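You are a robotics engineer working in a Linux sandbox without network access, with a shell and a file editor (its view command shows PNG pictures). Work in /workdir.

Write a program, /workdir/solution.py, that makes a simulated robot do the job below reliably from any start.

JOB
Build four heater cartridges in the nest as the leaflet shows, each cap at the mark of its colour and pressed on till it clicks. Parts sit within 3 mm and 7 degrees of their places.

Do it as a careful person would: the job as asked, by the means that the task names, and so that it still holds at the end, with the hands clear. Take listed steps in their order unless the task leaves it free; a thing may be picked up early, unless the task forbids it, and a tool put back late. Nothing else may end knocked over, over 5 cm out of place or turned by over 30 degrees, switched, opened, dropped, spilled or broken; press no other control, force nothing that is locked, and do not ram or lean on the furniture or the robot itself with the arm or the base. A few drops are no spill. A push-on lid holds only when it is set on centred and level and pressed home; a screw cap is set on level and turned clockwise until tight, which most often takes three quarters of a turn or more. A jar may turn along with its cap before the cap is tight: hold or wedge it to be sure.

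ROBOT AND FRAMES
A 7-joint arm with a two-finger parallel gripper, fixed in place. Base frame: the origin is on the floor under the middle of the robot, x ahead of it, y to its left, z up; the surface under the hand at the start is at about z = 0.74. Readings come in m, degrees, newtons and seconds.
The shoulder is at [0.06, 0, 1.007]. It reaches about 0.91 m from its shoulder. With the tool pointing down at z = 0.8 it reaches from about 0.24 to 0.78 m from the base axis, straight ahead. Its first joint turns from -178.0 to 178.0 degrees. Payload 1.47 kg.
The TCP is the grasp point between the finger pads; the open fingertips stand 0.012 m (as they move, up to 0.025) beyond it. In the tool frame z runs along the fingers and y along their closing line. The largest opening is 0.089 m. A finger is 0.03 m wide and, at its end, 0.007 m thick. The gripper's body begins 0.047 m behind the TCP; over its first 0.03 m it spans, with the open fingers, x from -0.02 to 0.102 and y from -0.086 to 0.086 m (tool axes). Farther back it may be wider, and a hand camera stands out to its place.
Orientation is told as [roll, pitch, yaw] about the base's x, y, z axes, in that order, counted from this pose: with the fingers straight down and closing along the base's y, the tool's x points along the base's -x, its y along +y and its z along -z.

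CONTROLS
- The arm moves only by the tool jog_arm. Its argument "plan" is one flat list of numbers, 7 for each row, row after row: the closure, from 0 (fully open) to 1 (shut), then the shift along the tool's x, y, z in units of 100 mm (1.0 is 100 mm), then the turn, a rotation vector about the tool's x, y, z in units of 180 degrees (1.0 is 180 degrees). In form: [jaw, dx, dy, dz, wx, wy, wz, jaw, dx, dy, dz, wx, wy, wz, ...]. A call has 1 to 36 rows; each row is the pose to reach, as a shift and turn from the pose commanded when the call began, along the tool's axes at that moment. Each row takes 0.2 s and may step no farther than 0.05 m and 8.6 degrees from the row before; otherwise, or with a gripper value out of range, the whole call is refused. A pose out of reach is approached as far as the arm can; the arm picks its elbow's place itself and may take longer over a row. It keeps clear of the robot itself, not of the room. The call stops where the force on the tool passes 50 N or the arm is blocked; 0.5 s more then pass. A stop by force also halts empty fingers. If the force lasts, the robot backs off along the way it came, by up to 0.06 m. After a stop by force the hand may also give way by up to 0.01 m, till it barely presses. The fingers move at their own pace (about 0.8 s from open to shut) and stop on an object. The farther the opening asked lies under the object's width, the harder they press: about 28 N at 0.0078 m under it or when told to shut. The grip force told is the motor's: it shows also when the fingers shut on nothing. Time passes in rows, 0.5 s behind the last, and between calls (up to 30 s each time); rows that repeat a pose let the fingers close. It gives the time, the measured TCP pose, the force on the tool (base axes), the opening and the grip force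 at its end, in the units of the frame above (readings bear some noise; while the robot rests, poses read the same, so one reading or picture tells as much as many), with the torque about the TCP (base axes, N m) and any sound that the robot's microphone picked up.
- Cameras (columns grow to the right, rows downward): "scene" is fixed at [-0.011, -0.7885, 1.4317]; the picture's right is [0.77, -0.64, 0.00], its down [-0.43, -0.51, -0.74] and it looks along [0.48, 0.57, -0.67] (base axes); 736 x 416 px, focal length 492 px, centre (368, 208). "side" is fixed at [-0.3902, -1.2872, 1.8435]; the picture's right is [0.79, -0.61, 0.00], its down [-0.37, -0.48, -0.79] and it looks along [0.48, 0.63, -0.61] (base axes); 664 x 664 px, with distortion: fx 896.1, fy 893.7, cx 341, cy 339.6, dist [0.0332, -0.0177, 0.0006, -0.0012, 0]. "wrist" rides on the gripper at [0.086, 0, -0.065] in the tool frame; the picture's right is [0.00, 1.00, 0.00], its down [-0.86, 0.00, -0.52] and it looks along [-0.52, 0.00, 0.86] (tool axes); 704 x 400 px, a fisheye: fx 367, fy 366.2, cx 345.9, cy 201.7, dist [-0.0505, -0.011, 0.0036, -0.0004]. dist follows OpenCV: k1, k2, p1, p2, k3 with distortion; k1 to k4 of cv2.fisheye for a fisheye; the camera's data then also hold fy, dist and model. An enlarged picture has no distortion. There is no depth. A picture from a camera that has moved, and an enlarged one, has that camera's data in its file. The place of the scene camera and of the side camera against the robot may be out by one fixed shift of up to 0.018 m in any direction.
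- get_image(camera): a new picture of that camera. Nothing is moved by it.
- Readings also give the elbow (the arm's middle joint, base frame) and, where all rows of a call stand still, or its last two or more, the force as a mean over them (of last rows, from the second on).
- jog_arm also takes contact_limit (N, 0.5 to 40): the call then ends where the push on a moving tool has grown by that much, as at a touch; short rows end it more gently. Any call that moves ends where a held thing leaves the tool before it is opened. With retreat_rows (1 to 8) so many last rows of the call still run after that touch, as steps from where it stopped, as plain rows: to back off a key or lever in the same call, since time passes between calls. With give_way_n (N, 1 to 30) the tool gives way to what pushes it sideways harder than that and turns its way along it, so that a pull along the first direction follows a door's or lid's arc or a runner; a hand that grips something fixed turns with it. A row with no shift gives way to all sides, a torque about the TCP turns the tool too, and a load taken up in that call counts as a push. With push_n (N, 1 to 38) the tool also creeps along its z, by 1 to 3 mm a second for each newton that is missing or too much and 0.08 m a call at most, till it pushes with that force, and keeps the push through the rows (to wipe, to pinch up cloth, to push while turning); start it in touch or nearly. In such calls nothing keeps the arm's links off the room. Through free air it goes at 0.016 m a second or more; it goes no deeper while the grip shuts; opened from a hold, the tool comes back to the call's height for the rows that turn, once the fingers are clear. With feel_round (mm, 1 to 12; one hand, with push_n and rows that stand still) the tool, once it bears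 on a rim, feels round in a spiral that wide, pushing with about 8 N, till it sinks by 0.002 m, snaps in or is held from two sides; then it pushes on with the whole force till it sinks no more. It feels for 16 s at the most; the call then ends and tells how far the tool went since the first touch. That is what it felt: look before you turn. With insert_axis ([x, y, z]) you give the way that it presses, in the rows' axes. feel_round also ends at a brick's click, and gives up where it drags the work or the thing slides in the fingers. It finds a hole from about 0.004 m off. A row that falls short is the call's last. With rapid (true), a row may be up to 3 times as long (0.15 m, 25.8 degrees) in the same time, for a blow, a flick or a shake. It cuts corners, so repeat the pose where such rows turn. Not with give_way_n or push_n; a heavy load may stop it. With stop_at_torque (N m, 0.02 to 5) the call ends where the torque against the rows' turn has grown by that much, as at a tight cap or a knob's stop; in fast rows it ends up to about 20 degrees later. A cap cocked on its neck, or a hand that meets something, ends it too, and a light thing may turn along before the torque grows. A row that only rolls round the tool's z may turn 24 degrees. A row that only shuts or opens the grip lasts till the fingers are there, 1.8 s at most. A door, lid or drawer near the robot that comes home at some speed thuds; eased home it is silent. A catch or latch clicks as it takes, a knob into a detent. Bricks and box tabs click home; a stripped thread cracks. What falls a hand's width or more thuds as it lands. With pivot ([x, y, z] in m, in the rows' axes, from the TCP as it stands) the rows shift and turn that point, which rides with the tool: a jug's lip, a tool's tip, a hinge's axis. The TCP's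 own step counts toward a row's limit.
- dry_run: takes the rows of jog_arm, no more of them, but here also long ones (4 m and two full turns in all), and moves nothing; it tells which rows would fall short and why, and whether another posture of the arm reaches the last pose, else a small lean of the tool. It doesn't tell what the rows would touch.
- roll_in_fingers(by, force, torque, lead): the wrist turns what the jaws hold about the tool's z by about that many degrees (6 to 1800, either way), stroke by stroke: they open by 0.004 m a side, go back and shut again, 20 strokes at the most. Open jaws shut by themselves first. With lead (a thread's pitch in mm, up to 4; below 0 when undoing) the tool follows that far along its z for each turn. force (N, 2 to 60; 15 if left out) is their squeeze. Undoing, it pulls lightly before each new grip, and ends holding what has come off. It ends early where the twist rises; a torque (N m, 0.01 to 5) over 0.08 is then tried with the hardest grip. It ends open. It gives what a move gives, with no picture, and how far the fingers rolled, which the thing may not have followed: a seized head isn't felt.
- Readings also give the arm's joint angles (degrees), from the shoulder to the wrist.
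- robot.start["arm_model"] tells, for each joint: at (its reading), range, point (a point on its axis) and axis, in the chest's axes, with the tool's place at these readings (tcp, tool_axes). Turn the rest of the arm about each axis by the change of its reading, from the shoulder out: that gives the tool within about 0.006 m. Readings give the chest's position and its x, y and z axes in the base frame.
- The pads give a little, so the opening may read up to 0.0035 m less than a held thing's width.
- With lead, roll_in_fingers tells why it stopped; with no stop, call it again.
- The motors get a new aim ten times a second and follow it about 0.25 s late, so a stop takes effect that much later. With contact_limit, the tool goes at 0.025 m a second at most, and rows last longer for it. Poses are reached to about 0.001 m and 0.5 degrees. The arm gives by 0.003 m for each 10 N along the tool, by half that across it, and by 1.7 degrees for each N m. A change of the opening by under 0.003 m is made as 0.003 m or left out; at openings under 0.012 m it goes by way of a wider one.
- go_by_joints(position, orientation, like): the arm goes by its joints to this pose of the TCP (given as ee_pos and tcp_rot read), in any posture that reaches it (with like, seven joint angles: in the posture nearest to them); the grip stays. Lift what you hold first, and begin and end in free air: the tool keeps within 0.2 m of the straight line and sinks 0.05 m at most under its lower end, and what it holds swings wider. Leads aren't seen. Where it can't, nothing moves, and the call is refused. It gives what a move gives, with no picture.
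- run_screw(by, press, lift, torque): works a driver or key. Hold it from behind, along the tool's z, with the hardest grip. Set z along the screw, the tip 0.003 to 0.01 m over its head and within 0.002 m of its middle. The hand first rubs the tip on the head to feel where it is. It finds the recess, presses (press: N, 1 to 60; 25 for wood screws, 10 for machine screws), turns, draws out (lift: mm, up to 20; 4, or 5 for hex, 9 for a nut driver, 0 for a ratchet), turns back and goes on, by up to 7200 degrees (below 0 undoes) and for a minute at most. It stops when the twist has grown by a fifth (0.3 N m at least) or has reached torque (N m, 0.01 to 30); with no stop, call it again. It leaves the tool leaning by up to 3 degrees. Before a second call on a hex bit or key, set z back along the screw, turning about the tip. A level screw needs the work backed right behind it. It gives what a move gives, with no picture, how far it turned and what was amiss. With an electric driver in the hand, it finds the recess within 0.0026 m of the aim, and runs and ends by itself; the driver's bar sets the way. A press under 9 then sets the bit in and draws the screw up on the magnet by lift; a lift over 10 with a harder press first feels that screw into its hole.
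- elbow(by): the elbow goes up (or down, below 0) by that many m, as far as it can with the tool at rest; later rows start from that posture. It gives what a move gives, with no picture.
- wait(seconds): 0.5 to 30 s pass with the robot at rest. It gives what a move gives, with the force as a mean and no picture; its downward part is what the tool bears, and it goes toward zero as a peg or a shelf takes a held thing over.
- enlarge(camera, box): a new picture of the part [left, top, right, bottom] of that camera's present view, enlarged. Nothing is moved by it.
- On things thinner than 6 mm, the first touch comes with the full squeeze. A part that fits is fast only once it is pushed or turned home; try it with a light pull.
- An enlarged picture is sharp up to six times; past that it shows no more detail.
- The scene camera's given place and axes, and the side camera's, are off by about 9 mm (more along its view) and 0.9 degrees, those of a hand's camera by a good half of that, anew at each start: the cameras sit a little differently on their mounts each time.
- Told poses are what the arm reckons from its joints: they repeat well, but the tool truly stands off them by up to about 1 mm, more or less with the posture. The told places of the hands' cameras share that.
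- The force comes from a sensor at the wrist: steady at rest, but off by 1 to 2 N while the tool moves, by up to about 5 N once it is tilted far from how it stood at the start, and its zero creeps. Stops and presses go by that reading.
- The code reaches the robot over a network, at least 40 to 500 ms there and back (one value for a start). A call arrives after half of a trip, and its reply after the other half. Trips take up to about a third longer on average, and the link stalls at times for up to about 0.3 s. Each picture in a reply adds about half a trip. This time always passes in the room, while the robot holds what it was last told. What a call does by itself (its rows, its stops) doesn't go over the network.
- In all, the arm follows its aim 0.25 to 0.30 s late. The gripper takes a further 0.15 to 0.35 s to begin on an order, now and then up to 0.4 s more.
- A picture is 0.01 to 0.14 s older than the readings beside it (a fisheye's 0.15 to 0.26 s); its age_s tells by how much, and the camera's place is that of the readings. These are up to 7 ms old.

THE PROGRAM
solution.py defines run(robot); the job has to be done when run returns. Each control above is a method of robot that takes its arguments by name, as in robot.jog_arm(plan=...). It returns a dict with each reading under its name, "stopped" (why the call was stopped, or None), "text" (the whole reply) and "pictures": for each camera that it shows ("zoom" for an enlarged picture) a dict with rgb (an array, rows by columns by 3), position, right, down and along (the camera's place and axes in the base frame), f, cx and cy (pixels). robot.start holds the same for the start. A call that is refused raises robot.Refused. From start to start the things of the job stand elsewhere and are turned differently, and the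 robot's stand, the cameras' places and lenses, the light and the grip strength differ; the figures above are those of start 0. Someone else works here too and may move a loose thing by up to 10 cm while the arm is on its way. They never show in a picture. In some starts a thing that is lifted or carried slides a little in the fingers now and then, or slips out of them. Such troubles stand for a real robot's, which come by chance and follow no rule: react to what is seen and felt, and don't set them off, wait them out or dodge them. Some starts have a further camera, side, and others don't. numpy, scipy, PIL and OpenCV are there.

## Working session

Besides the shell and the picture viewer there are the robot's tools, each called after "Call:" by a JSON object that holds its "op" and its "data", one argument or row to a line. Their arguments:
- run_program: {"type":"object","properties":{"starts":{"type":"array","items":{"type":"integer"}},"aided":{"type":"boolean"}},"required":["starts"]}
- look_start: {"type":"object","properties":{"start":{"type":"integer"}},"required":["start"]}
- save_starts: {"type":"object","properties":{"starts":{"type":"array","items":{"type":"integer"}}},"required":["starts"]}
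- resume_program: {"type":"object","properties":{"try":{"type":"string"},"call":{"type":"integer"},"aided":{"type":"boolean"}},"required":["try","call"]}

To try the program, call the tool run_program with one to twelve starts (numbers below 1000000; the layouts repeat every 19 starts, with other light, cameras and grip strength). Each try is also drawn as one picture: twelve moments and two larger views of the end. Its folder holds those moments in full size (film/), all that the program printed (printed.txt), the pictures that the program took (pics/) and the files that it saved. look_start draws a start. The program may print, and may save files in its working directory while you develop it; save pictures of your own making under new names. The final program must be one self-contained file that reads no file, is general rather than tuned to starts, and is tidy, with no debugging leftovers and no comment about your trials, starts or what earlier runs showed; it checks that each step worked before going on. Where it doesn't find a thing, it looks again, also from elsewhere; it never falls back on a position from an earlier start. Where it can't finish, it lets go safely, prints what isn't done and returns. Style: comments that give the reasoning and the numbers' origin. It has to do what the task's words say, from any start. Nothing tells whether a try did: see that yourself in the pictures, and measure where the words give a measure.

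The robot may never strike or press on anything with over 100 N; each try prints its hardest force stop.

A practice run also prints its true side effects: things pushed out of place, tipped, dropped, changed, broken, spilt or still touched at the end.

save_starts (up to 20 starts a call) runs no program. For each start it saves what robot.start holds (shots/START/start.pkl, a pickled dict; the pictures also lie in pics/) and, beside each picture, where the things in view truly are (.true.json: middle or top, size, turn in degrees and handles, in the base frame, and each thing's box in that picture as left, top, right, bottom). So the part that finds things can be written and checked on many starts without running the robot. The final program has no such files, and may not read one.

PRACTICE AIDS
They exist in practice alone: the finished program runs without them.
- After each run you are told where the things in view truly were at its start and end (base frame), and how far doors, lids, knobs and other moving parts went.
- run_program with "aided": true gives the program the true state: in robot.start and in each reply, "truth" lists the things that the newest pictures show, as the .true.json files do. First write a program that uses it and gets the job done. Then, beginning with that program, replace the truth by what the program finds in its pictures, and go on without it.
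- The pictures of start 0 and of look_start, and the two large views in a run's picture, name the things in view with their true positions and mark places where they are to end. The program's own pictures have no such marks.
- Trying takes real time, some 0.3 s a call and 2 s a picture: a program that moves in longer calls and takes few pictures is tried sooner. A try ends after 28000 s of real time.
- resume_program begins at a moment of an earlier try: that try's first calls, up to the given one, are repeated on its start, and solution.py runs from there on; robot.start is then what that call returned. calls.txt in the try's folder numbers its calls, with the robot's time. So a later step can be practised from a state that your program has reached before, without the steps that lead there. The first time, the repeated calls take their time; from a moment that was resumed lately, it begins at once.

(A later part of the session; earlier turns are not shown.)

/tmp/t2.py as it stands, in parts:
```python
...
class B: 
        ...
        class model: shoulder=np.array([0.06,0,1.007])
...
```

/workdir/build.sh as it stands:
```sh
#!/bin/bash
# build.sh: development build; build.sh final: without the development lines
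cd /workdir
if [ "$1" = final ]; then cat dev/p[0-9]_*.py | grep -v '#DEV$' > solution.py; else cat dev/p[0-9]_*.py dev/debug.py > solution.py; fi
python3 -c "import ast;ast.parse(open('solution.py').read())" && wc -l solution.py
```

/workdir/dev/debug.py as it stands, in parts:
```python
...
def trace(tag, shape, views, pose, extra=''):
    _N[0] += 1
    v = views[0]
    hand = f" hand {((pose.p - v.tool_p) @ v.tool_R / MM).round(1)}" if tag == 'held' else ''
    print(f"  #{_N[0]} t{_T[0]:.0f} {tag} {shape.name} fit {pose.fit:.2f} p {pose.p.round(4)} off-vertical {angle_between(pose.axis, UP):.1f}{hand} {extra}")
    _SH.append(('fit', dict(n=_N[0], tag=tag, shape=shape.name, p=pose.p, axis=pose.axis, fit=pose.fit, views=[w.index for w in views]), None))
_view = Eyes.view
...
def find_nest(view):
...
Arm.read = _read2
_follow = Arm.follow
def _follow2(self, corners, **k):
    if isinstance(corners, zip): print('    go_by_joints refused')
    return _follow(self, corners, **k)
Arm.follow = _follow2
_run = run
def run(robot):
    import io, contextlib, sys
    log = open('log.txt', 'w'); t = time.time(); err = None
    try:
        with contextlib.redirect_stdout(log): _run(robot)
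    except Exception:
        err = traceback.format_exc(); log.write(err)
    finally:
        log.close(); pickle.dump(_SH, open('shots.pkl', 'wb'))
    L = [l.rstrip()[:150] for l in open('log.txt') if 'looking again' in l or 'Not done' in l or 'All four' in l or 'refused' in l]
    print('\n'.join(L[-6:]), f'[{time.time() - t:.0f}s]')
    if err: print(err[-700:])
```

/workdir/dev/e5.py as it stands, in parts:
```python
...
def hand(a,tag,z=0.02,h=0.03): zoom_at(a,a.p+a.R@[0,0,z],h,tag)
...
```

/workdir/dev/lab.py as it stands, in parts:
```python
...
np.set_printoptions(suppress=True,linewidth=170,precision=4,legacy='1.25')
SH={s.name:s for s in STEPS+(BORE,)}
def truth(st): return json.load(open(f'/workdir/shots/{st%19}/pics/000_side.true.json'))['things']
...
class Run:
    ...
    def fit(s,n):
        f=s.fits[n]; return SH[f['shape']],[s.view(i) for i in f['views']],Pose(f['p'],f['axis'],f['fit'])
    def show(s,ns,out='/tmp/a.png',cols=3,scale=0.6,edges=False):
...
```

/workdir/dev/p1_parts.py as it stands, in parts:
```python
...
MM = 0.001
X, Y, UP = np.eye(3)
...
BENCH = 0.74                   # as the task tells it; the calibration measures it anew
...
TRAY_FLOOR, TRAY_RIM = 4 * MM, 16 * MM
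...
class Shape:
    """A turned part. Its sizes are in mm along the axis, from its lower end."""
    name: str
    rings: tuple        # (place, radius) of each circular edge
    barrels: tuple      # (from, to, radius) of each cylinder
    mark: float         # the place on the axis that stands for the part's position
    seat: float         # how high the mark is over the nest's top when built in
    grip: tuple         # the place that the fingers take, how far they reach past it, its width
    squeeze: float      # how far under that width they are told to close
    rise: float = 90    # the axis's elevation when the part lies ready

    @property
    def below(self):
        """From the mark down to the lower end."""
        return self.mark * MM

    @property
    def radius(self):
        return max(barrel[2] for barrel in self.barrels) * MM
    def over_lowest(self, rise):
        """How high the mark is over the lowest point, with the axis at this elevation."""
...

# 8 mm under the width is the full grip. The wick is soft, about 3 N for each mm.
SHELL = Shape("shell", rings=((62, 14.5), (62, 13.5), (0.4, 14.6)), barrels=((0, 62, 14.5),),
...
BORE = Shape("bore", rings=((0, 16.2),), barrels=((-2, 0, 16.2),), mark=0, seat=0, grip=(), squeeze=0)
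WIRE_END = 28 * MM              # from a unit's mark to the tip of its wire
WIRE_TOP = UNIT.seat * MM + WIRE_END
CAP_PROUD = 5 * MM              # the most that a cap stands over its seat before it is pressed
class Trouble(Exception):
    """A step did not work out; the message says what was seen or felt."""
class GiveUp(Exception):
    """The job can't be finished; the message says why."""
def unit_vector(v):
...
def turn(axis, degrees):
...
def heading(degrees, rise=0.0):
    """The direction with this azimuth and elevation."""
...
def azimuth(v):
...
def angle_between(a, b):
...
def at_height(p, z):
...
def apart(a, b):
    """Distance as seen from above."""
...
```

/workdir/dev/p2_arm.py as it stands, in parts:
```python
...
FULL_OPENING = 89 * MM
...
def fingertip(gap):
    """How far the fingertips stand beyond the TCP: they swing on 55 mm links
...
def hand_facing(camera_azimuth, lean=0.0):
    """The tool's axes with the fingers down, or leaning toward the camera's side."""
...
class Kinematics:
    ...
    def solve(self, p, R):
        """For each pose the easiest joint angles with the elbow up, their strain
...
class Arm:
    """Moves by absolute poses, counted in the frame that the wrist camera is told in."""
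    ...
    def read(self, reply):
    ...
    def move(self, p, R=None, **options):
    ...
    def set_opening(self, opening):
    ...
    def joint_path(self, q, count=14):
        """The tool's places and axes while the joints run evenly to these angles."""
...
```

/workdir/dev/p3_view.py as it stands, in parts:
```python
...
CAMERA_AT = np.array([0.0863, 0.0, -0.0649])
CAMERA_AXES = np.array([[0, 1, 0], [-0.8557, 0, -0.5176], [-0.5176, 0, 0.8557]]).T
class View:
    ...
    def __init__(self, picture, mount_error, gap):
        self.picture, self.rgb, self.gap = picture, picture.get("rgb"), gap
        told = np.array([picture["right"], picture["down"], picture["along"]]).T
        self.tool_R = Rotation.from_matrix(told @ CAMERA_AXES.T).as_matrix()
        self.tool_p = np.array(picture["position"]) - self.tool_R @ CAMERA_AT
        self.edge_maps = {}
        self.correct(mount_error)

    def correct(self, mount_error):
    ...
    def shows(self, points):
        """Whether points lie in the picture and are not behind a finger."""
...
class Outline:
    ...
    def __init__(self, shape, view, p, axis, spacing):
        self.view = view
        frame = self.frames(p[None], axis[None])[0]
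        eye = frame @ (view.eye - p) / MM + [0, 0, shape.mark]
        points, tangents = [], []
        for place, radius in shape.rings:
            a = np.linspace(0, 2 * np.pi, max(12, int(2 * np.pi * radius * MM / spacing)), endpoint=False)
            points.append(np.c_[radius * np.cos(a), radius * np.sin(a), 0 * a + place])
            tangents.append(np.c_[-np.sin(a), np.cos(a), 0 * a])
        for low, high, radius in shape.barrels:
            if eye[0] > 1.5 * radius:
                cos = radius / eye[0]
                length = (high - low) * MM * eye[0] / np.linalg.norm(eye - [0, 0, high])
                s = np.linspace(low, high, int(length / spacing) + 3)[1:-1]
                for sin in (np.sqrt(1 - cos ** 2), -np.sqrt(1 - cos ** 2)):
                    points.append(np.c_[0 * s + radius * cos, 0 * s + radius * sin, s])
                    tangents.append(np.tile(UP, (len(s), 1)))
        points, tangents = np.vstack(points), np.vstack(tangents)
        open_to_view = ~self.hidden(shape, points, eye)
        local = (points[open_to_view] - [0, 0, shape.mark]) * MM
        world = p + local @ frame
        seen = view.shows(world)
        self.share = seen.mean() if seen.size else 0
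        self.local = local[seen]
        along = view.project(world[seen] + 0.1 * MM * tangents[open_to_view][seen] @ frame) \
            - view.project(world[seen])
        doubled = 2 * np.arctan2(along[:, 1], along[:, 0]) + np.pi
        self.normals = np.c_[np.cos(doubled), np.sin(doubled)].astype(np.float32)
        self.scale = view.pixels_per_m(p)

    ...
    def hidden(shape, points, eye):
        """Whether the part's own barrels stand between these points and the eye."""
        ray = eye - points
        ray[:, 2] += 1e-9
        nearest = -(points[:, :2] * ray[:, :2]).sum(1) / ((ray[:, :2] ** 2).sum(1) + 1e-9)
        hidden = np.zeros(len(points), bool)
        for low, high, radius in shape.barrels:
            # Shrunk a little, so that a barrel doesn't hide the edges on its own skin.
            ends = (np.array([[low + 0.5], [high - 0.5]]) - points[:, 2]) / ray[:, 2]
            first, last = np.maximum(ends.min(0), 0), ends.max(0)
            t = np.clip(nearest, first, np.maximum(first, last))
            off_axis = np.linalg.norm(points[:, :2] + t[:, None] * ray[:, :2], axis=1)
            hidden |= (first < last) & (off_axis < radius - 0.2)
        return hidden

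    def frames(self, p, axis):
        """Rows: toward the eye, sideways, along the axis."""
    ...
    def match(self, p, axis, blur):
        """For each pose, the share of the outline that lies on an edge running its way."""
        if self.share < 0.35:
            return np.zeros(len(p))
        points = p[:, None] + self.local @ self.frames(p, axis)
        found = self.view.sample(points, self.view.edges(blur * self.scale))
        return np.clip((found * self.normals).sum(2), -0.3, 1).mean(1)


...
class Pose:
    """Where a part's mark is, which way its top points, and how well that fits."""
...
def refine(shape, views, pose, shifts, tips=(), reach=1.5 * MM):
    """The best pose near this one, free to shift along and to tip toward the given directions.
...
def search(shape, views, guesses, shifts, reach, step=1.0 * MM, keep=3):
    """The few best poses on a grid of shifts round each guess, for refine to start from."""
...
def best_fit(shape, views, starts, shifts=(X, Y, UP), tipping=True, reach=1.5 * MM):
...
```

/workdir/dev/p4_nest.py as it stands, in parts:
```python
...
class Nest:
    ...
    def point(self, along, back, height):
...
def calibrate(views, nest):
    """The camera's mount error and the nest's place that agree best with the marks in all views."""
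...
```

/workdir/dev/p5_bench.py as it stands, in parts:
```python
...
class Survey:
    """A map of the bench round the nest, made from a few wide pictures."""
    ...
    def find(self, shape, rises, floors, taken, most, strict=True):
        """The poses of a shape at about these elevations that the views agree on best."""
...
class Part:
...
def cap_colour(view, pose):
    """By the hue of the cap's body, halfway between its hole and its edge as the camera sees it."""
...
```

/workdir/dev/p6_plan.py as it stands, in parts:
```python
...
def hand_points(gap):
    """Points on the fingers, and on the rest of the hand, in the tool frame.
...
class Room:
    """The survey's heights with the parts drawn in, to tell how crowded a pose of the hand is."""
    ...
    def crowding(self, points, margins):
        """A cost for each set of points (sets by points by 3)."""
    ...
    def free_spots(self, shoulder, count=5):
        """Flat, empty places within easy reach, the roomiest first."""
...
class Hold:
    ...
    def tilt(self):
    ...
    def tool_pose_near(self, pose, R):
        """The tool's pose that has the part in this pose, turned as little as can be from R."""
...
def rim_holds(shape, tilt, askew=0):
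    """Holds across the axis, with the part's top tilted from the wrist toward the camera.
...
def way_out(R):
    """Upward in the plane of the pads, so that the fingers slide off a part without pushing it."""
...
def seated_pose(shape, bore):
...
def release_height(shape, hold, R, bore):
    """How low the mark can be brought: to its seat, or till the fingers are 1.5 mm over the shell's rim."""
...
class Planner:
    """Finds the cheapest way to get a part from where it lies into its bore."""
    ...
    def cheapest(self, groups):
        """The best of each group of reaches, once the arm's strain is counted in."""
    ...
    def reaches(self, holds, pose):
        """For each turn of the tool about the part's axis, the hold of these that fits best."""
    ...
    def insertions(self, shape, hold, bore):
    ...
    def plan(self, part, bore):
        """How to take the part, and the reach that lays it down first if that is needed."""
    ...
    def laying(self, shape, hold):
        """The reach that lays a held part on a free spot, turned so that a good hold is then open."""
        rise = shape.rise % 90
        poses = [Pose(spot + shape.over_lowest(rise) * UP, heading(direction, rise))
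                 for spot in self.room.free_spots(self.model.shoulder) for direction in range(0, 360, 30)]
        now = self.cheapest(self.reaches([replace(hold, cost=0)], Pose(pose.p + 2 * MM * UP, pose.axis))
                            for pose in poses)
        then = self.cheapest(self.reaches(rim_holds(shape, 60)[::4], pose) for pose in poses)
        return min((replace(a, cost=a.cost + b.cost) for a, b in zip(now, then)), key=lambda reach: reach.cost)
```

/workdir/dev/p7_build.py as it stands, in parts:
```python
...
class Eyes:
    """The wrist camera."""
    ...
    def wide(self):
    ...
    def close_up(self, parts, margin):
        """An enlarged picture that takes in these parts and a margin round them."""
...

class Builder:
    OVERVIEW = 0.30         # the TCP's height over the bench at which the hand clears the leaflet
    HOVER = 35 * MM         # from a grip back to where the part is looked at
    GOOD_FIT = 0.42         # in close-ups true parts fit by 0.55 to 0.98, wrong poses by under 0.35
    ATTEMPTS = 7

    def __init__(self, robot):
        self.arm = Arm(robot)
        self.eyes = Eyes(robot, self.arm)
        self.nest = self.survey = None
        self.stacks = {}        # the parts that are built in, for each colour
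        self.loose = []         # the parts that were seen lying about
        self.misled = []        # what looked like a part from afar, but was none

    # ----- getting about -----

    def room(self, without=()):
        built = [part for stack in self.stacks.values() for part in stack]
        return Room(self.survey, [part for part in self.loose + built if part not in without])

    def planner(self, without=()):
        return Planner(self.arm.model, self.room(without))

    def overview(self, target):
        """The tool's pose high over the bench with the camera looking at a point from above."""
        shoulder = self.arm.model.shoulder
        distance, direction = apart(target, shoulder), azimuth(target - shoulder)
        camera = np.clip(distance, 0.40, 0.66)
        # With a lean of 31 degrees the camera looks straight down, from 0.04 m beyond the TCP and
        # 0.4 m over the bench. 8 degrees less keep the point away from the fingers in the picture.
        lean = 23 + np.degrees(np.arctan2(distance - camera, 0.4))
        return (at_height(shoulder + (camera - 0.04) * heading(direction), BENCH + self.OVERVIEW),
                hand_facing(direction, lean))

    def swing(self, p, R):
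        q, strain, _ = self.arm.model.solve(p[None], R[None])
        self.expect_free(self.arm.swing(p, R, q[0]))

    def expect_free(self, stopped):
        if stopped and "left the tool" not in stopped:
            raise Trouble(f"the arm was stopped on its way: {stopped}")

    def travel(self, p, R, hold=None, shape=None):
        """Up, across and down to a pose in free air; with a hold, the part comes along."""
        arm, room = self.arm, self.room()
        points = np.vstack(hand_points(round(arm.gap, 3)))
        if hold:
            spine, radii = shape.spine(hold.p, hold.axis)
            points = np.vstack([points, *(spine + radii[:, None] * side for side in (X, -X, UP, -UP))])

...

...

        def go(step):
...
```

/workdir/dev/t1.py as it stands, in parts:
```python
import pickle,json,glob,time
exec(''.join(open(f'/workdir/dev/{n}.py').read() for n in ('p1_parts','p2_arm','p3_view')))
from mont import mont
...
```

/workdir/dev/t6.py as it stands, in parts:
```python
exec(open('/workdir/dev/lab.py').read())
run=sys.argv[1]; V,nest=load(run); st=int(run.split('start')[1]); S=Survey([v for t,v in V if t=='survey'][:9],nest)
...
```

View /tmp/a.png

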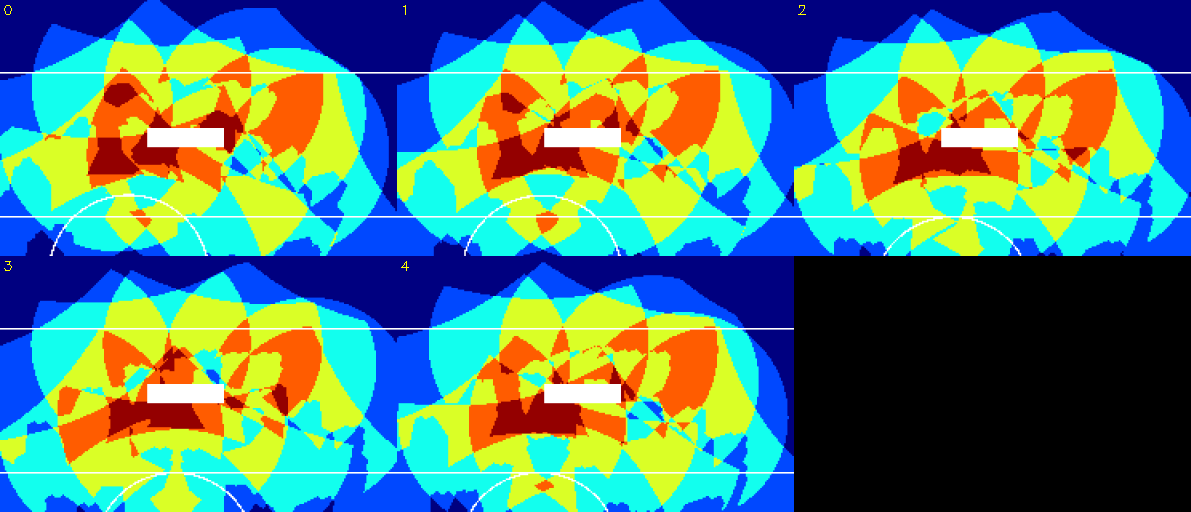

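```bash
cd /workdir && python3 - <<'EOF'
import re
def sub(path,old,new,count=1):
    s=open(path).read(); assert old in s,(path,old[:60]); open(path,'w').write(s.replace(old,new,count))
P1,P2,P3,P5,P6,P7=[f'dev/{n}.py' for n in('p1_parts','p2_arm','p3_view','p5_bench','p6_plan','p7_build')]
sub(P1,"""    rise: float = 90    # the axis's elevation when the part lies ready
""","""    push: float         # the force in N at which lowering it into its place is broken off
    rise: float = 90    # the axis's elevation when the part lies ready
    hollow: float = 0   # the radius of the hole that one can see through
    squash: float = 1   # the share of its width that the jaws leave a soft part
""")
s=open(P1).read()
a=s.index("# 8 mm under the width"); b=s.index("WIRE_END =")
s=s[:a]+'''# 8 mm under the width is the full grip; the wick is soft and is held with a third of that force.
# A shell may be pushed over its bore's chamfer, while unit and contact would swivel in the fingers.
SHELL = Shape("shell", rings=((62, 14.5), (62, 13.5), (0.4, 14.6)), barrels=((0, 62, 14.5),),
              mark=62, seat=38, grip=(53, 9, 29), squeeze=8, push=13, hollow=13.2)
WICK = Shape("wick", rings=((44, 11.2), (43, 12.2), (44, 5.0), (42.8, 3.8), (1, 12.3)),
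             barrels=((0, 43, 12.2),), mark=44, seat=22, grip=(37, 8, 24.4), squeeze=5.5, push=5)
UNIT = Shape("unit", rings=((61.7, 11.7), (60.9, 12.5), (53.8, 12.5), (11, 3.05), (61.7, 3.2), (82.7, 0.8)),
             barrels=((3, 11, 1.6), (11, 42, 3.25), (53.8, 60.9, 12.5), (61.7, 82.3, 0.9)),
             mark=57.3, seat=36.6, grip=(57.3, 9, 25), squeeze=8, push=4, rise=12.3)
CONTACT = Shape("contact", rings=((12, 5.55), (10.8, 6.5), (12, 1.15), (2.4, 10), (0.2, 10.1)),
                barrels=((0, 2.4, 10), (2.4, 10.8, 6.45)),
                mark=12, seat=53, grip=(8.5, 3.7, 13), squeeze=8, push=4)
CAP = Shape("cap", rings=((17, 15.3), (15.6, 16.7), (17, 7.1), (0.2, 16.8)), barrels=((0, 15.6, 16.7),),
            mark=17, seat=47, grip=(10.5, 6.5, 33.4), squeeze=8, push=7, hollow=7.1)
STEPS = (SHELL, WICK, UNIT, CONTACT, CAP)
# A bore's chamfered mouth, and the nest's body round it.
BORE = Shape("bore", rings=((0, 16.2),), barrels=((-1, 0, 16.2),))
BLOCK = Shape("block", rings=(), barrels=((-26, 0, 29),), hollow=15.8)
'''+s[b:]
s=s.replace("    mark: float         #","    mark: float = 0     #").replace("    seat: float         #","    seat: float = 0     #").replace("    grip: tuple         #","    grip: tuple = ()    #").replace("    squeeze: float      #","    squeeze: float = 0  #").replace("    push: float         #","    push: float = 0     #")
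open(P1,'w').write(s)

sub(P3,"""        self.edge_maps = {}
""","""        self.edge_maps = {}
        self.in_the_way = []        # parts that are known to hide what lies behind them
""")
sub(P3,"""        local = (points[open_to_view] - [0, 0, shape.mark]) * MM
        world = p + local @ frame
        seen = view.shows(world)
""","""        jaws = frame @ view.tool_R[:, 1]
        squash = np.eye(3) - (1 - shape.squash) * np.outer(jaws, jaws)
        local = (points[open_to_view] - [0, 0, shape.mark]) * MM @ squash
        world = p + local @ frame
        seen = view.shows(world)
        for other in view.in_the_way:
            axes = self.frames(other.pose.p[None], other.pose.axis[None])[0]
            seen &= ~self.hidden(other.shape, *((spot - other.pose.p) @ axes.T / MM + [0, 0, other.shape.mark]
                                                for spot in (world, view.eye)))
""")
sub(P3,"0.1 * MM * tangents[open_to_view][seen] @ frame)","0.1 * MM * tangents[open_to_view][seen] @ squash @ frame)")
sub(P3,'''"""Whether the part's own barrels stand between these points and the eye."""''','''"""Whether a shape's barrels stand between these points and the eye, all in mm in its frame."""''')
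sub(P3,"""            t = np.clip(nearest, first, np.maximum(first, last))
            off_axis = np.linalg.norm(points[:, :2] + t[:, None] * ray[:, :2], axis=1)
            hidden |= (first < last) & (off_axis < radius - 0.2)
""","""            t = np.array([np.clip(nearest, first, np.maximum(first, last)), first, last])
            off_axis = np.linalg.norm(points[:, :2] + t[..., None] * ray[:, :2], axis=2)
            hidden |= (first < last) & (off_axis[0] < radius - 0.2) & (off_axis.max(0) >= shape.hollow)
""")
sub(P3,"if self.share < 0.35:","if self.share < 0.25:")
sub(P6,"""        rise = shape.rise % 90
        poses = [Pose(spot + shape.over_lowest(rise) * UP, heading(direction, rise))
                 for spot in self.room.free_spots(self.model.shoulder) for direction in range(0, 360, 30)]
""","""        lies = [(direction, shape.rise % 90) for direction in range(0, 360, 30)] + [(0, 90)] * (shape.rise == 90)
        poses = [Pose(spot + shape.over_lowest(rise) * UP, heading(direction, rise))
                 for spot in self.room.free_spots(self.model.shoulder) for direction, rise in lies]
""")
sub(P6,"""        then = self.cheapest(self.reaches(rim_holds(shape, 60)[::4], pose) for pose in poses)
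""","""        then = self.cheapest(self.reaches(rim_holds(shape, 0 if pose.axis[2] > 0.99 else 60)[::4], pose)
                             for pose in poses)
""")
EOF
python3 - <<'EOF'
s=open('/workdir/dev/p7_build.py').read()
a=s.index("class Builder:")
head=s[:a]
body='''class Builder:
    OVERVIEW = 0.30         # the TCP's height over the bench at which the hand clears the leaflet
    HOVER = 35 * MM         # from a grip back to where the part is looked at
    GOOD_FIT = 0.45         # in close-ups true parts fit by 0.55 to 0.98, wrong poses by under 0.4
    ATTEMPTS = 7

    def __init__(self, robot):
        self.arm = Arm(robot)
        self.eyes = Eyes(robot, self.arm)
        self.nest = self.survey = None
        self.stacks = {}        # the parts that are built in, for each colour
        self.loose = []         # the parts that were seen lying about
        self.misled = []        # what looked like a part from afar, but was none
        self.held = self.hold = None

    # ----- getting about -----

    def built(self):
        return [part for stack in self.stacks.values() for part in stack]

    def room(self, without=()):
        return Room(self.survey, [part for part in self.loose + self.built() if part not in without])

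    def planner(self, without=()):
        return Planner(self.arm.model, self.room(without))

    def overview(self, target):
        """The tool's pose high over the bench with the camera looking at a point from above."""
        shoulder = self.arm.model.shoulder
        distance, direction = apart(target, shoulder), azimuth(target - shoulder)
        camera = np.clip(distance, 0.40, 0.66)
        # With a lean of 31 degrees the camera looks straight down, from 0.04 m beyond the TCP and
        # 0.4 m over the bench. 8 degrees less keep the point away from the fingers in the picture.
        lean = 23 + np.degrees(np.arctan2(distance - camera, 0.4))
        return (at_height(shoulder + (camera - 0.04) * heading(direction), BENCH + self.OVERVIEW),
                hand_facing(direction, lean))

    def expect_held(self):
        if self.held and (self.arm.grip_force < 1.5 or self.arm.gap < self.arm.opening + 0.5 * MM):
            lost, self.held = self.held, None
            raise Trouble(f"the {lost.shape.name} is not in the fingers")

    def feel(self, move, *pose, **options):
        """Runs a move and gives the reason if it was stopped. The robot's own alarm that a
        part has left the fingers can be false, so the grip decides that."""
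        for _ in range(4):
            stopped = move(*pose, **options)
            self.expect_held()
            if "left the tool" not in (stopped or ""):
                break
        return stopped

    def go(self, move, *pose):
        stopped = self.feel(move, *pose)
        if stopped:
            raise Trouble(f"the arm was stopped on its way: {stopped}")

    def swing(self, p, R):
        self.go(self.arm.swing, p, R, self.arm.model.solve(p[None], R[None])[0][0])

    def travel(self, p, R):
        """Up, across and down to a pose in free air."""
        arm, room = self.arm, self.room()
        points = np.vstack(hand_points(round(arm.gap, 3)))
        if self.held:
            spine, radii = self.held.shape.spine(self.hold.p, self.hold.axis)
            points = np.vstack([points, *(spine + radii[:, None] * side for side in (X, -X, UP, -UP))])

        def raised(p, R):
            return at_height(p, max(p[2], room.ceiling + 15 * MM - (points @ R[2]).min()))

        def path_is_clear(q):
            ps, Rs = arm.joint_path(q)
            return room.crowding(ps[:-1, None] + points @ Rs[:-1].transpose(0, 2, 1), Room.BODY_MARGINS).max() < 1

        if raised(arm.p, arm.R)[2] > arm.p[2] + 2 * MM:
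            self.go(arm.move, raised(arm.p, arm.R))
        tops = raised(p, R) + np.outer((0, 0.04, 0.08), UP)
        postures, strains, _ = arm.model.solve(tops, np.array([R] * len(tops)))
        if np.abs(postures[0] - arm.joints).max() < 0.3:
            self.go(arm.follow, [(tops[0], R), (p, R)])
        else:
            clear = [top for top, q, strain in zip(tops, postures, strains) if strain < np.inf and path_is_clear(q)]
            if not clear:
                between = unit_vector(at_height(arm.p + p - 2 * arm.model.shoulder, 0))
                self.swing(at_height(arm.model.shoulder + 0.42 * between, BENCH + 0.24), hand_facing(azimuth(between)))
            self.swing((clear or tops)[0], R)
            if np.linalg.norm(arm.p - p) > 1.5 * MM:
                self.go(arm.move, p, R)
        if np.linalg.norm(arm.p - p) > 4 * MM or angle_between(arm.R[:, 2], R[:, 2]) > 3:
            raise Trouble("the arm did not get to where it was sent")

    # ----- finding things -----

    def find_the_nest(self):
        """Looks round for the nest, surveys the bench and calibrates the camera."""
        shoulder = self.arm.model.shoulder
        for distance, direction in itertools.product((0.45, 0.65), (15, -25, 55, -65, 95, -105)):
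            self.swing(*self.overview(shoulder + distance * heading(direction)))
            self.nest = find_nest(self.eyes.wide())
            if self.nest:
                break
        else:
            raise Trouble("the nest is nowhere to be seen")
        self.stacks = {colour: [] for colour in self.nest.bores}
        # Turning and leaning the hand about the marks tells the camera's shift from its tilt.
        marks, views = np.mean(list(self.nest.marks.values()), axis=0), []
        for facing, lean, distance in ((0, 25, 0.27), (-60, 0, 0.21), (-120, 20, 0.25), (-50, -15, 0.27),
                                       (0, 0, 0.20), (50, 25, 0.21), (120, 0, 0.23), (65, -10, 0.28)):
            R = hand_facing(azimuth(self.nest.back) + facing, lean)
            self.swing(marks - R @ (CAMERA_AT + distance * CAMERA_AXES[:, 2]), R)
            views.append(self.eyes.wide())
        self.go(self.arm.move, at_height(self.arm.p, BENCH + self.OVERVIEW))
        from_above = self.look_over_bench()
        self.eyes.mount_error, self.nest = calibrate(views + from_above, self.nest)
        self.take_stock(from_above)

    def look_over_bench(self, shift=0.0):
        """Wide pictures that show every place within reach at least twice."""
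        self.arm.set_opening(FULL_OPENING)
        views = []
        for along, back in ((-0.14, 0.14), (-0.38, 0.08), (-0.36, -0.14), (-0.18, -0.19), (0, -0.21), (0.2, -0.19),
                            (0.44, -0.18), (0.32, -0.03), (0.52, 0.1), (0.3, 0.16), (0.1, 0.06)):
            pose = self.overview(self.nest.point(along + shift, back + shift / 2, 0))
            (self.travel if self.survey else self.swing)(*pose)
            views.append(self.eyes.wide())
        return views

    def missing(self, shape):
        return [colour for colour, stack in self.stacks.items() if len(stack) <= STEPS.index(shape)]

    def take_stock(self, views, odd=None):
        """Maps the bench and lists the parts still needed; the shape odd is sought in any pose."""
        self.survey, self.loose = Survey(views, self.nest), []
        known = self.misled + self.built()
        for shape in (CAP, SHELL, WICK, CONTACT, UNIT):
            if self.missing(shape):
                found = self.survey.find(shape, [shape.rise], [TRAY_FLOOR / 2], self.loose + known, 24)
                self.loose += [part for part in found[:len(self.missing(shape))]
                               if part.pose.fit > 0.55 * found[0].pose.fit]
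        if odd:
            rises = (-90, -20, 0, 20, 40, 60, 90) if odd is UNIT else (-90, -20, 0, 90)
            self.loose += self.survey.find(odd, rises, [TRAY_FLOOR / 2], self.loose + known, 40, False)[:5]

    def inspect(self, part):
        """Measures a part that lies about from two sides; tells whether it is one."""
        shape, views = part.shape, []
        sideways = np.cross(UP, unit_vector(at_height(part.pose.p - self.arm.model.shoulder, 0)))
        for side in (0.09, -0.09):
            self.travel(*self.overview(part.pose.p + side * sideways))
            views.append(self.eyes.close_up([part], 30 * MM))
        starts = search(shape, views, [part.pose], (X, Y, UP), 6 * MM, 1.5 * MM)
        pose = best_fit(shape, views, starts, reach=2 * MM)
        if pose.fit < 0.55:
            guesses = [Pose(at_height(part.pose.p, self.nest.bench + 2 * MM + shape.over_lowest(rise)), heading(a, rise))
                       for rise in range(-90, 91, 15) for a in range(0, 360, 12 if abs(rise) < 90 else 360)]
            starts = search(shape, views, guesses, (X, Y), 30 * MM, 3 * MM, keep=10)
            pose = max(pose, best_fit(shape, views, starts, reach=4 * MM), key=lambda pose: pose.fit)
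        trace("inspect", shape, views, pose) #DEV
        if pose.fit < self.GOOD_FIT:
            return False
        part.pose = pose
        if shape is CAP:
            part.colour = cap_colour(views[0], pose)
        return True

    def choose(self, shape, colour):
        """A part for this bore, with the plan for it. If none is in sight, looks anew from other places."""
        problem = f"no {colour + ' ' if shape is CAP else ''}{shape.name} is to be seen"
        for look in range(4):
            if look:
                self.take_stock(self.look_over_bench((0, 0.06, -0.06)[look - 1]), shape if look > 1 else None)
            for part in [part for part in self.loose if part.shape is shape and part.colour in ("", colour)]:
                ready = part.pose.axis[2] > 0.99 and part.pose.fit > self.GOOD_FIT
                if not ready and not self.inspect(part):
                    self.loose.remove(part)
                    self.misled.append(part)
                elif part.colour in ("", colour):
                    try:
                        return part, *self.planner([part] + self.stacks[colour]).plan(part, self.nest.bores[colour])
                    except Trouble as trouble:
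                        problem = str(trouble)
        raise GiveUp(problem)

    # ----- handling -----

    def pick(self, part, reach):
        """Looks at the part from just above, takes it and lifts it free."""
        arm, shape, hold = self.arm, part.shape, reach.hold
        upright = part.pose.axis[2] > 0.99
        arm.set_opening(hold.opening)
        self.travel(reach.p + self.HOVER * way_out(reach.R), reach.R)
        view = self.eyes.close_up([part], 10 * MM)
        starts = search(shape, [view], [part.pose], (X, Y), 8 * MM)
        # Two views gave a lying part's height and slope better than this one can.
        pose = best_fit(shape, [view], starts, (X, Y, UP) if upright else (X, Y), tipping=False)
        trace("pick", shape, [view], pose) #DEV
        if pose.fit < self.GOOD_FIT or (shape is CAP and cap_colour(view, pose) != part.colour):
            raise Trouble(f"the {shape.name} is no longer where it was seen")
        p, R = hold.tool_pose_near(pose, reach.R)
        self.go(arm.move, p + 0.6 * self.HOVER * way_out(R), R)
        if arm.move(p, R, contact_limit=5) and np.linalg.norm(arm.p - p) > 2 * MM:
            raise Trouble(f"the fingers met something {np.linalg.norm(arm.p - p) / MM:.0f} mm short of the {shape.name}")
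        arm.set_opening(max(hold.width - shape.squeeze * MM, 0))
        print(f"    grip {arm.gap / MM:.1f} {arm.grip_force} f {arm.force}") #DEV
        self.loose.remove(part)
        self.held, self.hold = part, hold
        self.expect_held()
        self.go(arm.move, p + self.HOVER * way_out(R), R)

    def let_go(self):
        self.held = None
        self.arm.set_opening(self.hold.width + 10 * MM)
        self.go(self.arm.move, self.arm.p + self.HOVER * way_out(self.arm.R))

    def pose_in_hand(self):
        return Pose(self.arm.p + self.arm.R @ self.hold.p, self.arm.R @ self.hold.axis)

    def lay_down(self, reach):
        self.travel(reach.p + 25 * MM * UP, reach.R)
        self.feel(self.arm.move, reach.p - 2 * MM * UP, reach.R, contact_limit=3)
        self.loose.insert(0, replace(self.held, pose=self.pose_in_hand()))
        self.let_go()

    def clear_hand(self):
        """After trouble: puts down what is still held, and backs the fingers out of where they are."""
        for _ in range(2):
            try:
                if self.held:
                    laying = self.planner().laying(self.held.shape, self.hold)
                    if laying.cost < np.inf:
                        self.lay_down(laying)
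            except Trouble as trouble:
                print(f"while putting a part down: {trouble}")
        if self.held:
            self.arm.move(at_height(self.arm.p, self.nest.bench), contact_limit=3)
            self.held = None
            self.arm.set_opening(self.arm.gap + 10 * MM)
        self.arm.move(self.arm.p + self.HOVER * way_out(self.arm.R))

    def in_nest(self, colour):
        """The nest's body round a bore and what is built into it."""
        return [Part(BLOCK, Pose(self.nest.bores[colour], UP))] + self.stacks[colour]

    def held_shape(self):
        shape = self.held.shape
        return replace(shape, squash=self.arm.gap / self.hold.width) if shape is WICK else shape

    def see_held(self, colour):
        """Measures the hold anew; gives the picture, and whether the part has moved in the fingers.
        Between flat pads it can only slide and swivel."""
        shape, told = self.held_shape(), self.pose_in_hand()
        mouth = Pose(self.nest.bores[colour] + SHELL.seat * MM * UP * bool(self.stacks[colour]), UP)
        view = self.eyes.close_up([Part(shape, told), Part(BORE, mouth)], 8 * MM)
        view.in_the_way = self.in_nest(colour)
        R, told = view.tool_R, self.pose_in_hand()
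        starts = search(shape, [view], [told], (R[:, 0], R[:, 2]), 4 * MM, keep=2)
        pose = best_fit(shape, [view], starts, tipping=False)
        swivelled = refine(shape, [view], pose, (X, Y, UP), [np.cross(told.axis, R[:, 1])])
        if swivelled.fit < 0.6:
            guesses = [Pose(told.p, turn(R[:, 1], angle) @ told.axis) for angle in range(-48, 49, 4)]
            for start in search(shape, [view], guesses, (R[:, 0], R[:, 2]), 18 * MM, 1.2 * MM, keep=5):
                other = refine(shape, [view], start, (X, Y, UP), [np.cross(start.axis, R[:, 1])])
                swivelled = max(swivelled, other, key=lambda pose: pose.fit)
        if swivelled.fit > pose.fit + 0.02:
            pose = swivelled
        trace("held", shape, [view], pose) #DEV
        if pose.fit < self.GOOD_FIT:
            raise Trouble(f"the {shape.name} is not to be made out in the fingers")
        self.hold = replace(self.hold, p=(pose.p - view.tool_p) @ R, axis=pose.axis @ R)
        return view, np.linalg.norm(pose.p - told.p) > 3 * MM or angle_between(pose.axis, told.axis) > 4

    def see_target(self, colour, view):
        """The point that the held part's axis must go through. Seen in the same picture as the
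        part, the arm's own error of up to a millimetre drops out."""
        shape, stack = self.held.shape, self.stacks[colour]
        guide = stack[0 if shape in (WICK, UNIT) else -1] if stack else Part(BORE, Pose(self.nest.bores[colour], UP))
        view.in_the_way = [part for part in self.in_nest(colour) if part is not guide]
        view.in_the_way.append(Part(shape, self.pose_in_hand()))
        pose = refine(guide.shape, [view], guide.pose, (X, Y), reach=1 * MM)
        trace("target", guide.shape, [view], pose) #DEV
        if pose.fit < self.GOOD_FIT or apart(pose.p, guide.pose.p) > 2.5 * MM:
            pose = guide.pose
        return pose.p + (WIRE_END * pose.axis if shape is CONTACT else 0)

    def insert(self, colour):
        """Brings the held part over its bore, lines it up by sight and lowers it by feel."""
        arm, shape, bore, stack = self.arm, self.held.shape, self.nest.bores[colour], self.stacks[colour]
        top = bore[2] + (0, SHELL.seat * MM, SHELL.seat * MM, WIRE_TOP, WIRE_TOP)[len(stack)]
        over = Pose(at_height(bore, top + 12 * MM + shape.below), UP)
        nudges = [(0, 0), (0, 0), (1, 0), (-1, 0), (0, 1), (0, -1), (2, 0), (-2, 0)]
        planned = None
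        for _ in range(14):
            if planned is None or abs(self.hold.tilt - planned.hold.tilt) > 6:
                planner = self.planner(stack)
                planned, = planner.cheapest([planner.insertions(shape, self.hold, bore)])
                if planned.cost == np.inf or not -40 < self.hold.tilt < 100:
                    raise Trouble(f"the {shape.name} has swivelled too far in the fingers")
            self.travel(*self.hold.tool_pose_near(over, planned.R))
            view, moved = self.see_held(colour)
            if moved:
                continue
            if not nudges:
                break
            facing = unit_vector(at_height(np.cross(arm.R[:, 1], UP), 0))
            target = self.see_target(colour, view) + 0.7 * MM * np.array(nudges.pop(0)) @ [facing, arm.R[:, 1]]
            p, R = self.hold.tool_pose_near(Pose(at_height(target, over.p[2] - 6 * MM), UP), arm.R)
            self.go(arm.move, p, R)
            lowest = release_height(shape, self.hold, R, bore)
            on_seat = lowest < bore[2] + (shape.seat + 1) * MM
            bottom = p - (over.p[2] - 6 * MM - lowest + 2 * MM * on_seat) * UP
            stopped = self.feel(arm.move, bottom, R, contact_limit=shape.push) #DEV
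            short = self.pose_in_hand().p[2] - lowest
            print(f"    lowered: short {short / MM:.1f} aim-bore {((target - bore)[:2] / MM).round(1)} err {((arm.p - bottom)[:2] / MM).round(1)} f {arm.force} {(stopped or '')[15:150]} {arm.sounds}") #DEV
            # A part that caught on an edge may have slid in the fingers instead of stopping the hand.
            if short < (CAP_PROUD if shape is CAP else 3 * MM) and not self.see_held(colour)[1]:
                self.let_go()
                return
            self.go(arm.move, p, R)
        raise Trouble(f"the {shape.name} does not go in")

    def see_seated(self, shape, colour):
        """Looks into the bore; gives the part's pose if it is there, seated or standing proud."""
        seat = seated_pose(shape, self.nest.bores[colour])
        R = hand_facing(azimuth(self.nest.back))
        self.travel(at_height(seat.p - 0.03 * self.nest.back, self.nest.bench + 0.15), R)
        view = self.eyes.close_up([Part(shape, seat)], 12 * MM)
        view.in_the_way = self.in_nest(colour)
        guesses = [Pose(seat.p + height * MM * UP, UP) for height in range(0, 40, 4)]
        starts = search(shape, [view], guesses, (X, Y, UP), 2.1 * MM, 0.7 * MM)
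        pose = best_fit(shape, [view], starts, tipping=shape is UNIT, reach=0.7 * MM)
        trace("seated", shape, [view], pose, f"off {((pose.p - seat.p) / MM).round(1)}") #DEV
        return pose if pose.fit > self.GOOD_FIT and apart(pose.p, seat.p) < 3 * MM else None

    def press_cap(self, cap):
        """Presses on both sides of the brass contact with the fingertips, harder and harder, till it clicks."""
        arm, R = self.arm, hand_facing(azimuth(self.nest.back))
        arm.set_opening(19 * MM)
        touch = cap.p + fingertip(19 * MM) * UP
        self.travel(touch + 10 * MM * UP, R)
        unloaded = arm.force
        arm.move(touch - 6 * MM * UP, R, contact_limit=3)
        start, pressed = arm.p, np.zeros(3)
        for _ in range(16):
            force = arm.force - unloaded
            print(f"    press {force.round(1)} {((arm.p - start) / MM).round(1)} {arm.sounds}") #DEV
            if arm.sounds or force[2] > 44:
                break
            # The arm gives about 0.4 mm for each N, and strays sideways as it does; that is taken back.
            step = at_height(start - arm.p + 0.1 * MM * force, -np.clip(0.3 * (48 - force[2]), 0.8, 2.5) * MM)
            pressed += step
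            if arm.move(arm.p + step):
                break
        arm.move(arm.p - pressed)
        arm.move(start + 15 * MM * UP, R)
        return bool(arm.sounds)

    def finish_part(self, shape, colour):
        """Checks that the part is in its place, a cap pressed on, and books it; tells whether it is there."""
        pose = self.see_seated(shape, colour)
        if pose and shape is CAP and not self.arm.sounds:
            if not self.press_cap(pose):
                raise GiveUp(f"the {colour} cap did not click")
            pose = self.see_seated(shape, colour)
        if not pose:
            return False
        seat = seated_pose(shape, self.nest.bores[colour])
        if pose.p[2] > seat.p[2] + 3 * MM:
            raise GiveUp(f"the {shape.name} stands {(pose.p[2] - seat.p[2]) / MM:.0f} mm proud")
        self.stacks[colour].append(Part(shape, Pose(seat.p, pose.axis)))
        return True

    def fit_part(self, shape, colour):
        """One part from where it lies into its place, or to where it can be taken better."""
        part, pick, laying = self.choose(shape, colour)
        print(f"{shape.name} {colour}: at {part.pose.p.round(4)} {part.pose.axis.round(2)} fit {part.pose.fit:.2f} tilt {pick.hold.tilt:.0f} {(pick.hold.p / MM).round()} cost {pick.cost:.1f} {'lay %.1f' % laying.cost if laying else ''}") #DEV
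        self.pick(part, pick)
        if laying:
            self.lay_down(laying)
            return
        self.arm.sounds.clear()
        self.insert(colour)
        if not self.finish_part(shape, colour):
            raise Trouble(f"the {shape.name} is not in its place")

    def build(self):
        self.find_the_nest()
        for shape in STEPS:
            # From the right: a unit goes in with the hand on its side, over the shells still empty.
            for colour in reversed(self.nest.bores):
                for attempt in range(self.ATTEMPTS):
                    try:
                        self.fit_part(shape, colour)
                    except Trouble as trouble:
                        print(f"{colour} {shape.name}: {trouble}; looking again")
                        self.clear_hand()
                        self.arm.sounds.clear()
                        # A part that slipped out over its bore may well have fallen into it.
                        if not self.finish_part(shape, colour):
                            self.take_stock(self.look_over_bench())
                    if colour not in self.missing(shape):
                        break
                else:
                    raise GiveUp(f"the {colour} {shape.name} is not in after {self.ATTEMPTS} attempts")


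def run(robot):
    builder = Builder(robot)
    try:
        builder.build()
        print("All four cartridges are built.")
    except (Trouble, GiveUp) as trouble:
        print(f"Not done: {trouble}")
    builder.arm.move(at_height(builder.arm.p, BENCH + 0.25))
'''
open('/workdir/dev/p7_build.py','w').write(head+body)
s=open('/workdir/dev/debug.py').read()
s=s.replace("views=[w.index for w in views])","views=[w.index for w in views], squash=shape.squash, way=[(q.shape.name, q.pose.p, q.pose.axis) for q in v.in_the_way])")
s=s.replace("""_follow = Arm.follow
def _follow2(self, corners, **k):
    if isinstance(corners, zip): print('    go_by_joints refused')
    return _follow(self, corners, **k)
Arm.follow = _follow2
""","""class _Spy:
    def __init__(s, r): s._r = r
    def __getattr__(s, n):
        f = getattr(s._r, n)
        if n != 'go_by_joints': return f
        def g(**k):
            try: return f(**k)
            except s._r.Refused as e:
                print('    go_by_joints no:', str(e)[:200], np.round(k['position'], 3), np.round(k['orientation']), np.round(k['like'])); raise
        return g
""").replace("_run(robot)\n    except","_run(_Spy(robot))\n    except")
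open('/workdir/dev/debug.py','w').write(s)
s=open('/workdir/dev/lab.py').read()
s=s.replace("STEPS+(BORE,)","STEPS+(BORE,BLOCK)").replace("f=s.fits[n]; return SH[f['shape']],[s.view(i) for i in f['views']],Pose(f['p'],f['axis'],f['fit'])",
"f=s.fits[n]; vs=[s.view(i) for i in f['views']]\n        for v in vs: v.in_the_way=[Part(SH[a],Pose(b,c)) for a,b,c in f.get('way',[])]\n        return replace(SH[f['shape']],squash=f['squash']) if f.get('squash',1)!=1 else SH[f['shape']],vs,Pose(f['p'],f['axis'],f['fit'])").replace("][:17]","][:19]")
open('/workdir/dev/lab.py','w').write(s)
EOF
./build.sh && cat > /tmp/t.py <<'EOF'
exec(open('dev/lab.py').read())
r=Run(11)
for n in (23,31,37):
    sh,(v,),pose=r.fit(n); R=v.tool_R; sh=replace(sh,squash=v.gap/0.0244)
    v.in_the_way=[Part(SHELL,Pose(np.array([.492,-.2677,.808]),UP)),Part(BLOCK,Pose(np.array([.492,-.2677,.77]),UP))]
    told=Pose(v.tool_p+R@[0,0,.0105],-R[:,2])
    p=best_fit(sh,[v],search(sh,[v],[told],(R[:,0],R[:,2]),4*MM,keep=2),tipping=False); print(p.fit,(p.p-v.tool_p)@R*1e3)
sh,(v,),pose=r.fit(3); v.in_the_way=[Part(SHELL,r.fit(2)[2]),Part(BLOCK,Pose(pose.p,UP))]; print(refine(BORE,[v],pose,(X,Y),reach=1e-3))
sh,(v,),pose=r.fit(4); v.in_the_way=[Part(BLOCK,Pose(at_height(pose.p,.77),UP))]; print(refine(sh,[v],pose,(X,Y,UP),reach=1e-3))
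EOF
python3 /tmp/t.py
```

```text
1531 solution.py
0.7920434474945068 [-0.5336  0.0785 10.0818]
0.8081804513931274 [0.1242 0.0876 9.7175]
0.736483097076416 [1.7336 0.0542 8.8802]
Pose(p=array([ 0.4915, -0.2677,  0.7701]), axis=array([0., 0., 1.]), fit=0.8932812809944153)
Pose(p=array([ 0.4918, -0.2678,  0.8079]), axis=array([0., 0., 1.]), fit=0.8713545799255371)
```

```bash
cd /workdir && python3 - <<'EOF'
s=open('dev/p7_build.py').read()
old="""        self.hold = replace(self.hold, p=(pose.p - view.tool_p) @ R, axis=pose.axis @ R)
"""
new="""        # The distance from the camera is told by the part's size alone, and that is good to a percent
        # or two. While the part shows where it should, the known hold is the better guess for it.
        sight = unit_vector(told.p - view.eye)
        if np.linalg.norm(np.cross(pose.p - told.p, sight)) < 1.2 * MM:
            pose.p = pose.p - 0.7 * ((pose.p - told.p) @ sight) * sight
"""+old
assert old in s
open('dev/p7_build.py','w').write(s.replace(old,new))
EOF
./build.sh
```

```text
1536 solution.py
```

Call:
{"op": "run_program", "data": {
  "starts": [0,2]
}}

```text
start 0: the program ran to its end; ended at 796 s after 529 calls; force stops 2, the hardest at 62 N; side effects: none; picture: runs/012_start0/film.png
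truly, at the start (base frame, m): large shell middle [0.473, 0.223, 0.775], turned -97.0 degrees; large wick middle [0.397, 0.232, 0.766], turned -97.0 degrees; large unit middle [0.435, -0.156, 0.75], turned -172.0 degrees; brass contact middle [0.359, -0.436, 0.75], turned -90.0 degrees; large shell middle [0.47, 0.169, 0.775], turned -97.0 degrees; large wick middle [0.387, 0.179, 0.766], turned -97.0 degrees; large unit middle [0.375, -0.304, 0.75], turned -101.0 degrees; brass contact middle [0.351, -0.49, 0.75], turned -90.0 degrees; large shell middle [0.456, 0.116, 0.775], turned -97.0 degrees; large wick middle [0.378, 0.126, 0.766], turned -97.0 degrees; large unit middle [0.408, -0.235, 0.75], turned 43.0 degrees; brass contact middle [0.355, -0.544, 0.75], turned -90.0 degrees; large shell middle [0.455, 0.062, 0.775], turned -97.0 degrees; large wick middle [0.378, 0.072, 0.766], turned -97.0 degrees; large unit middle [0.561, -0.306, 0.75], turned 179.0 degrees; brass contact middle [0.356, -0.598, 0.75], turned -90.0 degrees
truly, at the end (base frame, m): large shell middle [0.493, -0.093, 0.777], turned -137.0 degrees; large wick middle [0.493, -0.093, 0.77], turned -143.0 degrees; large unit middle [0.493, -0.093, 0.792], turned 99.0 degrees; brass contact middle [0.493, -0.209, 0.817], turned -63.0 degrees; large shell middle [0.493, -0.209, 0.777], turned -149.0 degrees; large wick middle [0.493, -0.151, 0.77], turned -161.0 degrees; large unit middle [0.493, -0.267, 0.792], turned -127.0 degrees; brass contact middle [0.493, -0.266, 0.817], turned -63.0 degrees; large shell middle [0.493, -0.267, 0.777], turned -150.0 degrees; large wick middle [0.494, -0.209, 0.77], turned -128.0 degrees; large unit middle [0.494, -0.151, 0.792], turned -126.0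 degrees; brass contact middle [0.494, -0.15, 0.817], turned -51.0 degrees; large shell middle [0.493, -0.151, 0.777], turned -127.0 degrees; large wick middle [0.494, -0.267, 0.77], turned -127.0 degrees; large unit middle [0.493, -0.209, 0.792], turned 76.0 degrees; brass contact middle [0.493, -0.093, 0.817], turned -41.0 degrees
green unit: the arm was stopped on its way: the force on the tool passed its limit at 62 N (the readings are from after the stop); the commanded pose 
yellow unit: the arm was stopped on its way: the force on the tool passed its limit at 61 N (the readings are from after the stop); the commanded pose
All four cartridges are built. [736s]

start 2: the program ran to its end; ended at 641 s after 392 calls; force stops 0; side effects: none; picture: runs/012_start2/film.png
truly, at the start (base frame, m): large shell middle [0.517, 0.352, 0.775], turned -62.0 degrees; large wick middle [0.45, 0.315, 0.766], turned -62.0 degrees; large unit middle [0.316, -0.1, 0.75], turned 9.0 degrees; brass contact middle [0.37, -0.336, 0.75], turned -101.0 degrees; large shell middle [0.545, 0.306, 0.775], turned -62.0 degrees; large wick middle [0.472, 0.266, 0.766], turned -62.0 degrees; large unit middle [0.596, -0.097, 0.75], turned -145.0 degrees; brass contact middle [0.352, -0.387, 0.75], turned -101.0 degrees; large shell middle [0.565, 0.255, 0.775], turned -62.0 degrees; large wick middle [0.496, 0.218, 0.766], turned -62.0 degrees; large unit middle [0.599, -0.196, 0.75], turned 60.0 degrees; brass contact middle [0.346, -0.441, 0.75], turned -101.0 degrees; large shell middle [0.596, 0.211, 0.775], turned -62.0 degrees; large wick middle [0.527, 0.173, 0.766], turned -62.0 degrees; large unit middle [0.661, -0.462, 0.75], turned -159.0 degrees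; brass contact middle [0.337, -0.494, 0.75], turned -101.0 degrees
truly, at the end (base frame, m): large shell middle [0.493, 0.007, 0.777], turned -102.0 degrees; large wick middle [0.493, 0.006, 0.77], turned -99.0 degrees; large unit middle [0.316, -0.1, 0.75], turned 9.0 degrees; brass contact middle [0.37, -0.336, 0.75], turned -101.0 degrees; large shell middle [0.493, -0.051, 0.777], turned -101.0 degrees; large wick middle [0.493, -0.051, 0.77], turned -102.0 degrees; large unit middle [0.494, -0.167, 0.792], turned -178.0 degrees; brass contact middle [0.352, -0.387, 0.75], turned -101.0 degrees; large shell middle [0.493, -0.167, 0.777], turned -110.0 degrees; large wick middle [0.494, -0.167, 0.77], turned -113.0 degrees; large unit middle [0.493, -0.109, 0.792], turned 97.0 degrees; brass contact middle [0.346, -0.441, 0.75], turned -101.0 degrees; large shell middle [0.493, -0.109, 0.777], turned -92.0 degrees; large wick middle [0.493, -0.109, 0.77], turned -86.0 degrees; large unit middle [0.493, -0.051, 0.792], turned -101.0 degrees; brass contact middle [0.337, -0.494, 0.75], turned -101.0 degrees
red wick: the wick is no longer where it was seen; looking again
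red unit: the unit is no longer where it was seen; looking again
Not done: the unit stands 8 mm proud [589s]
```

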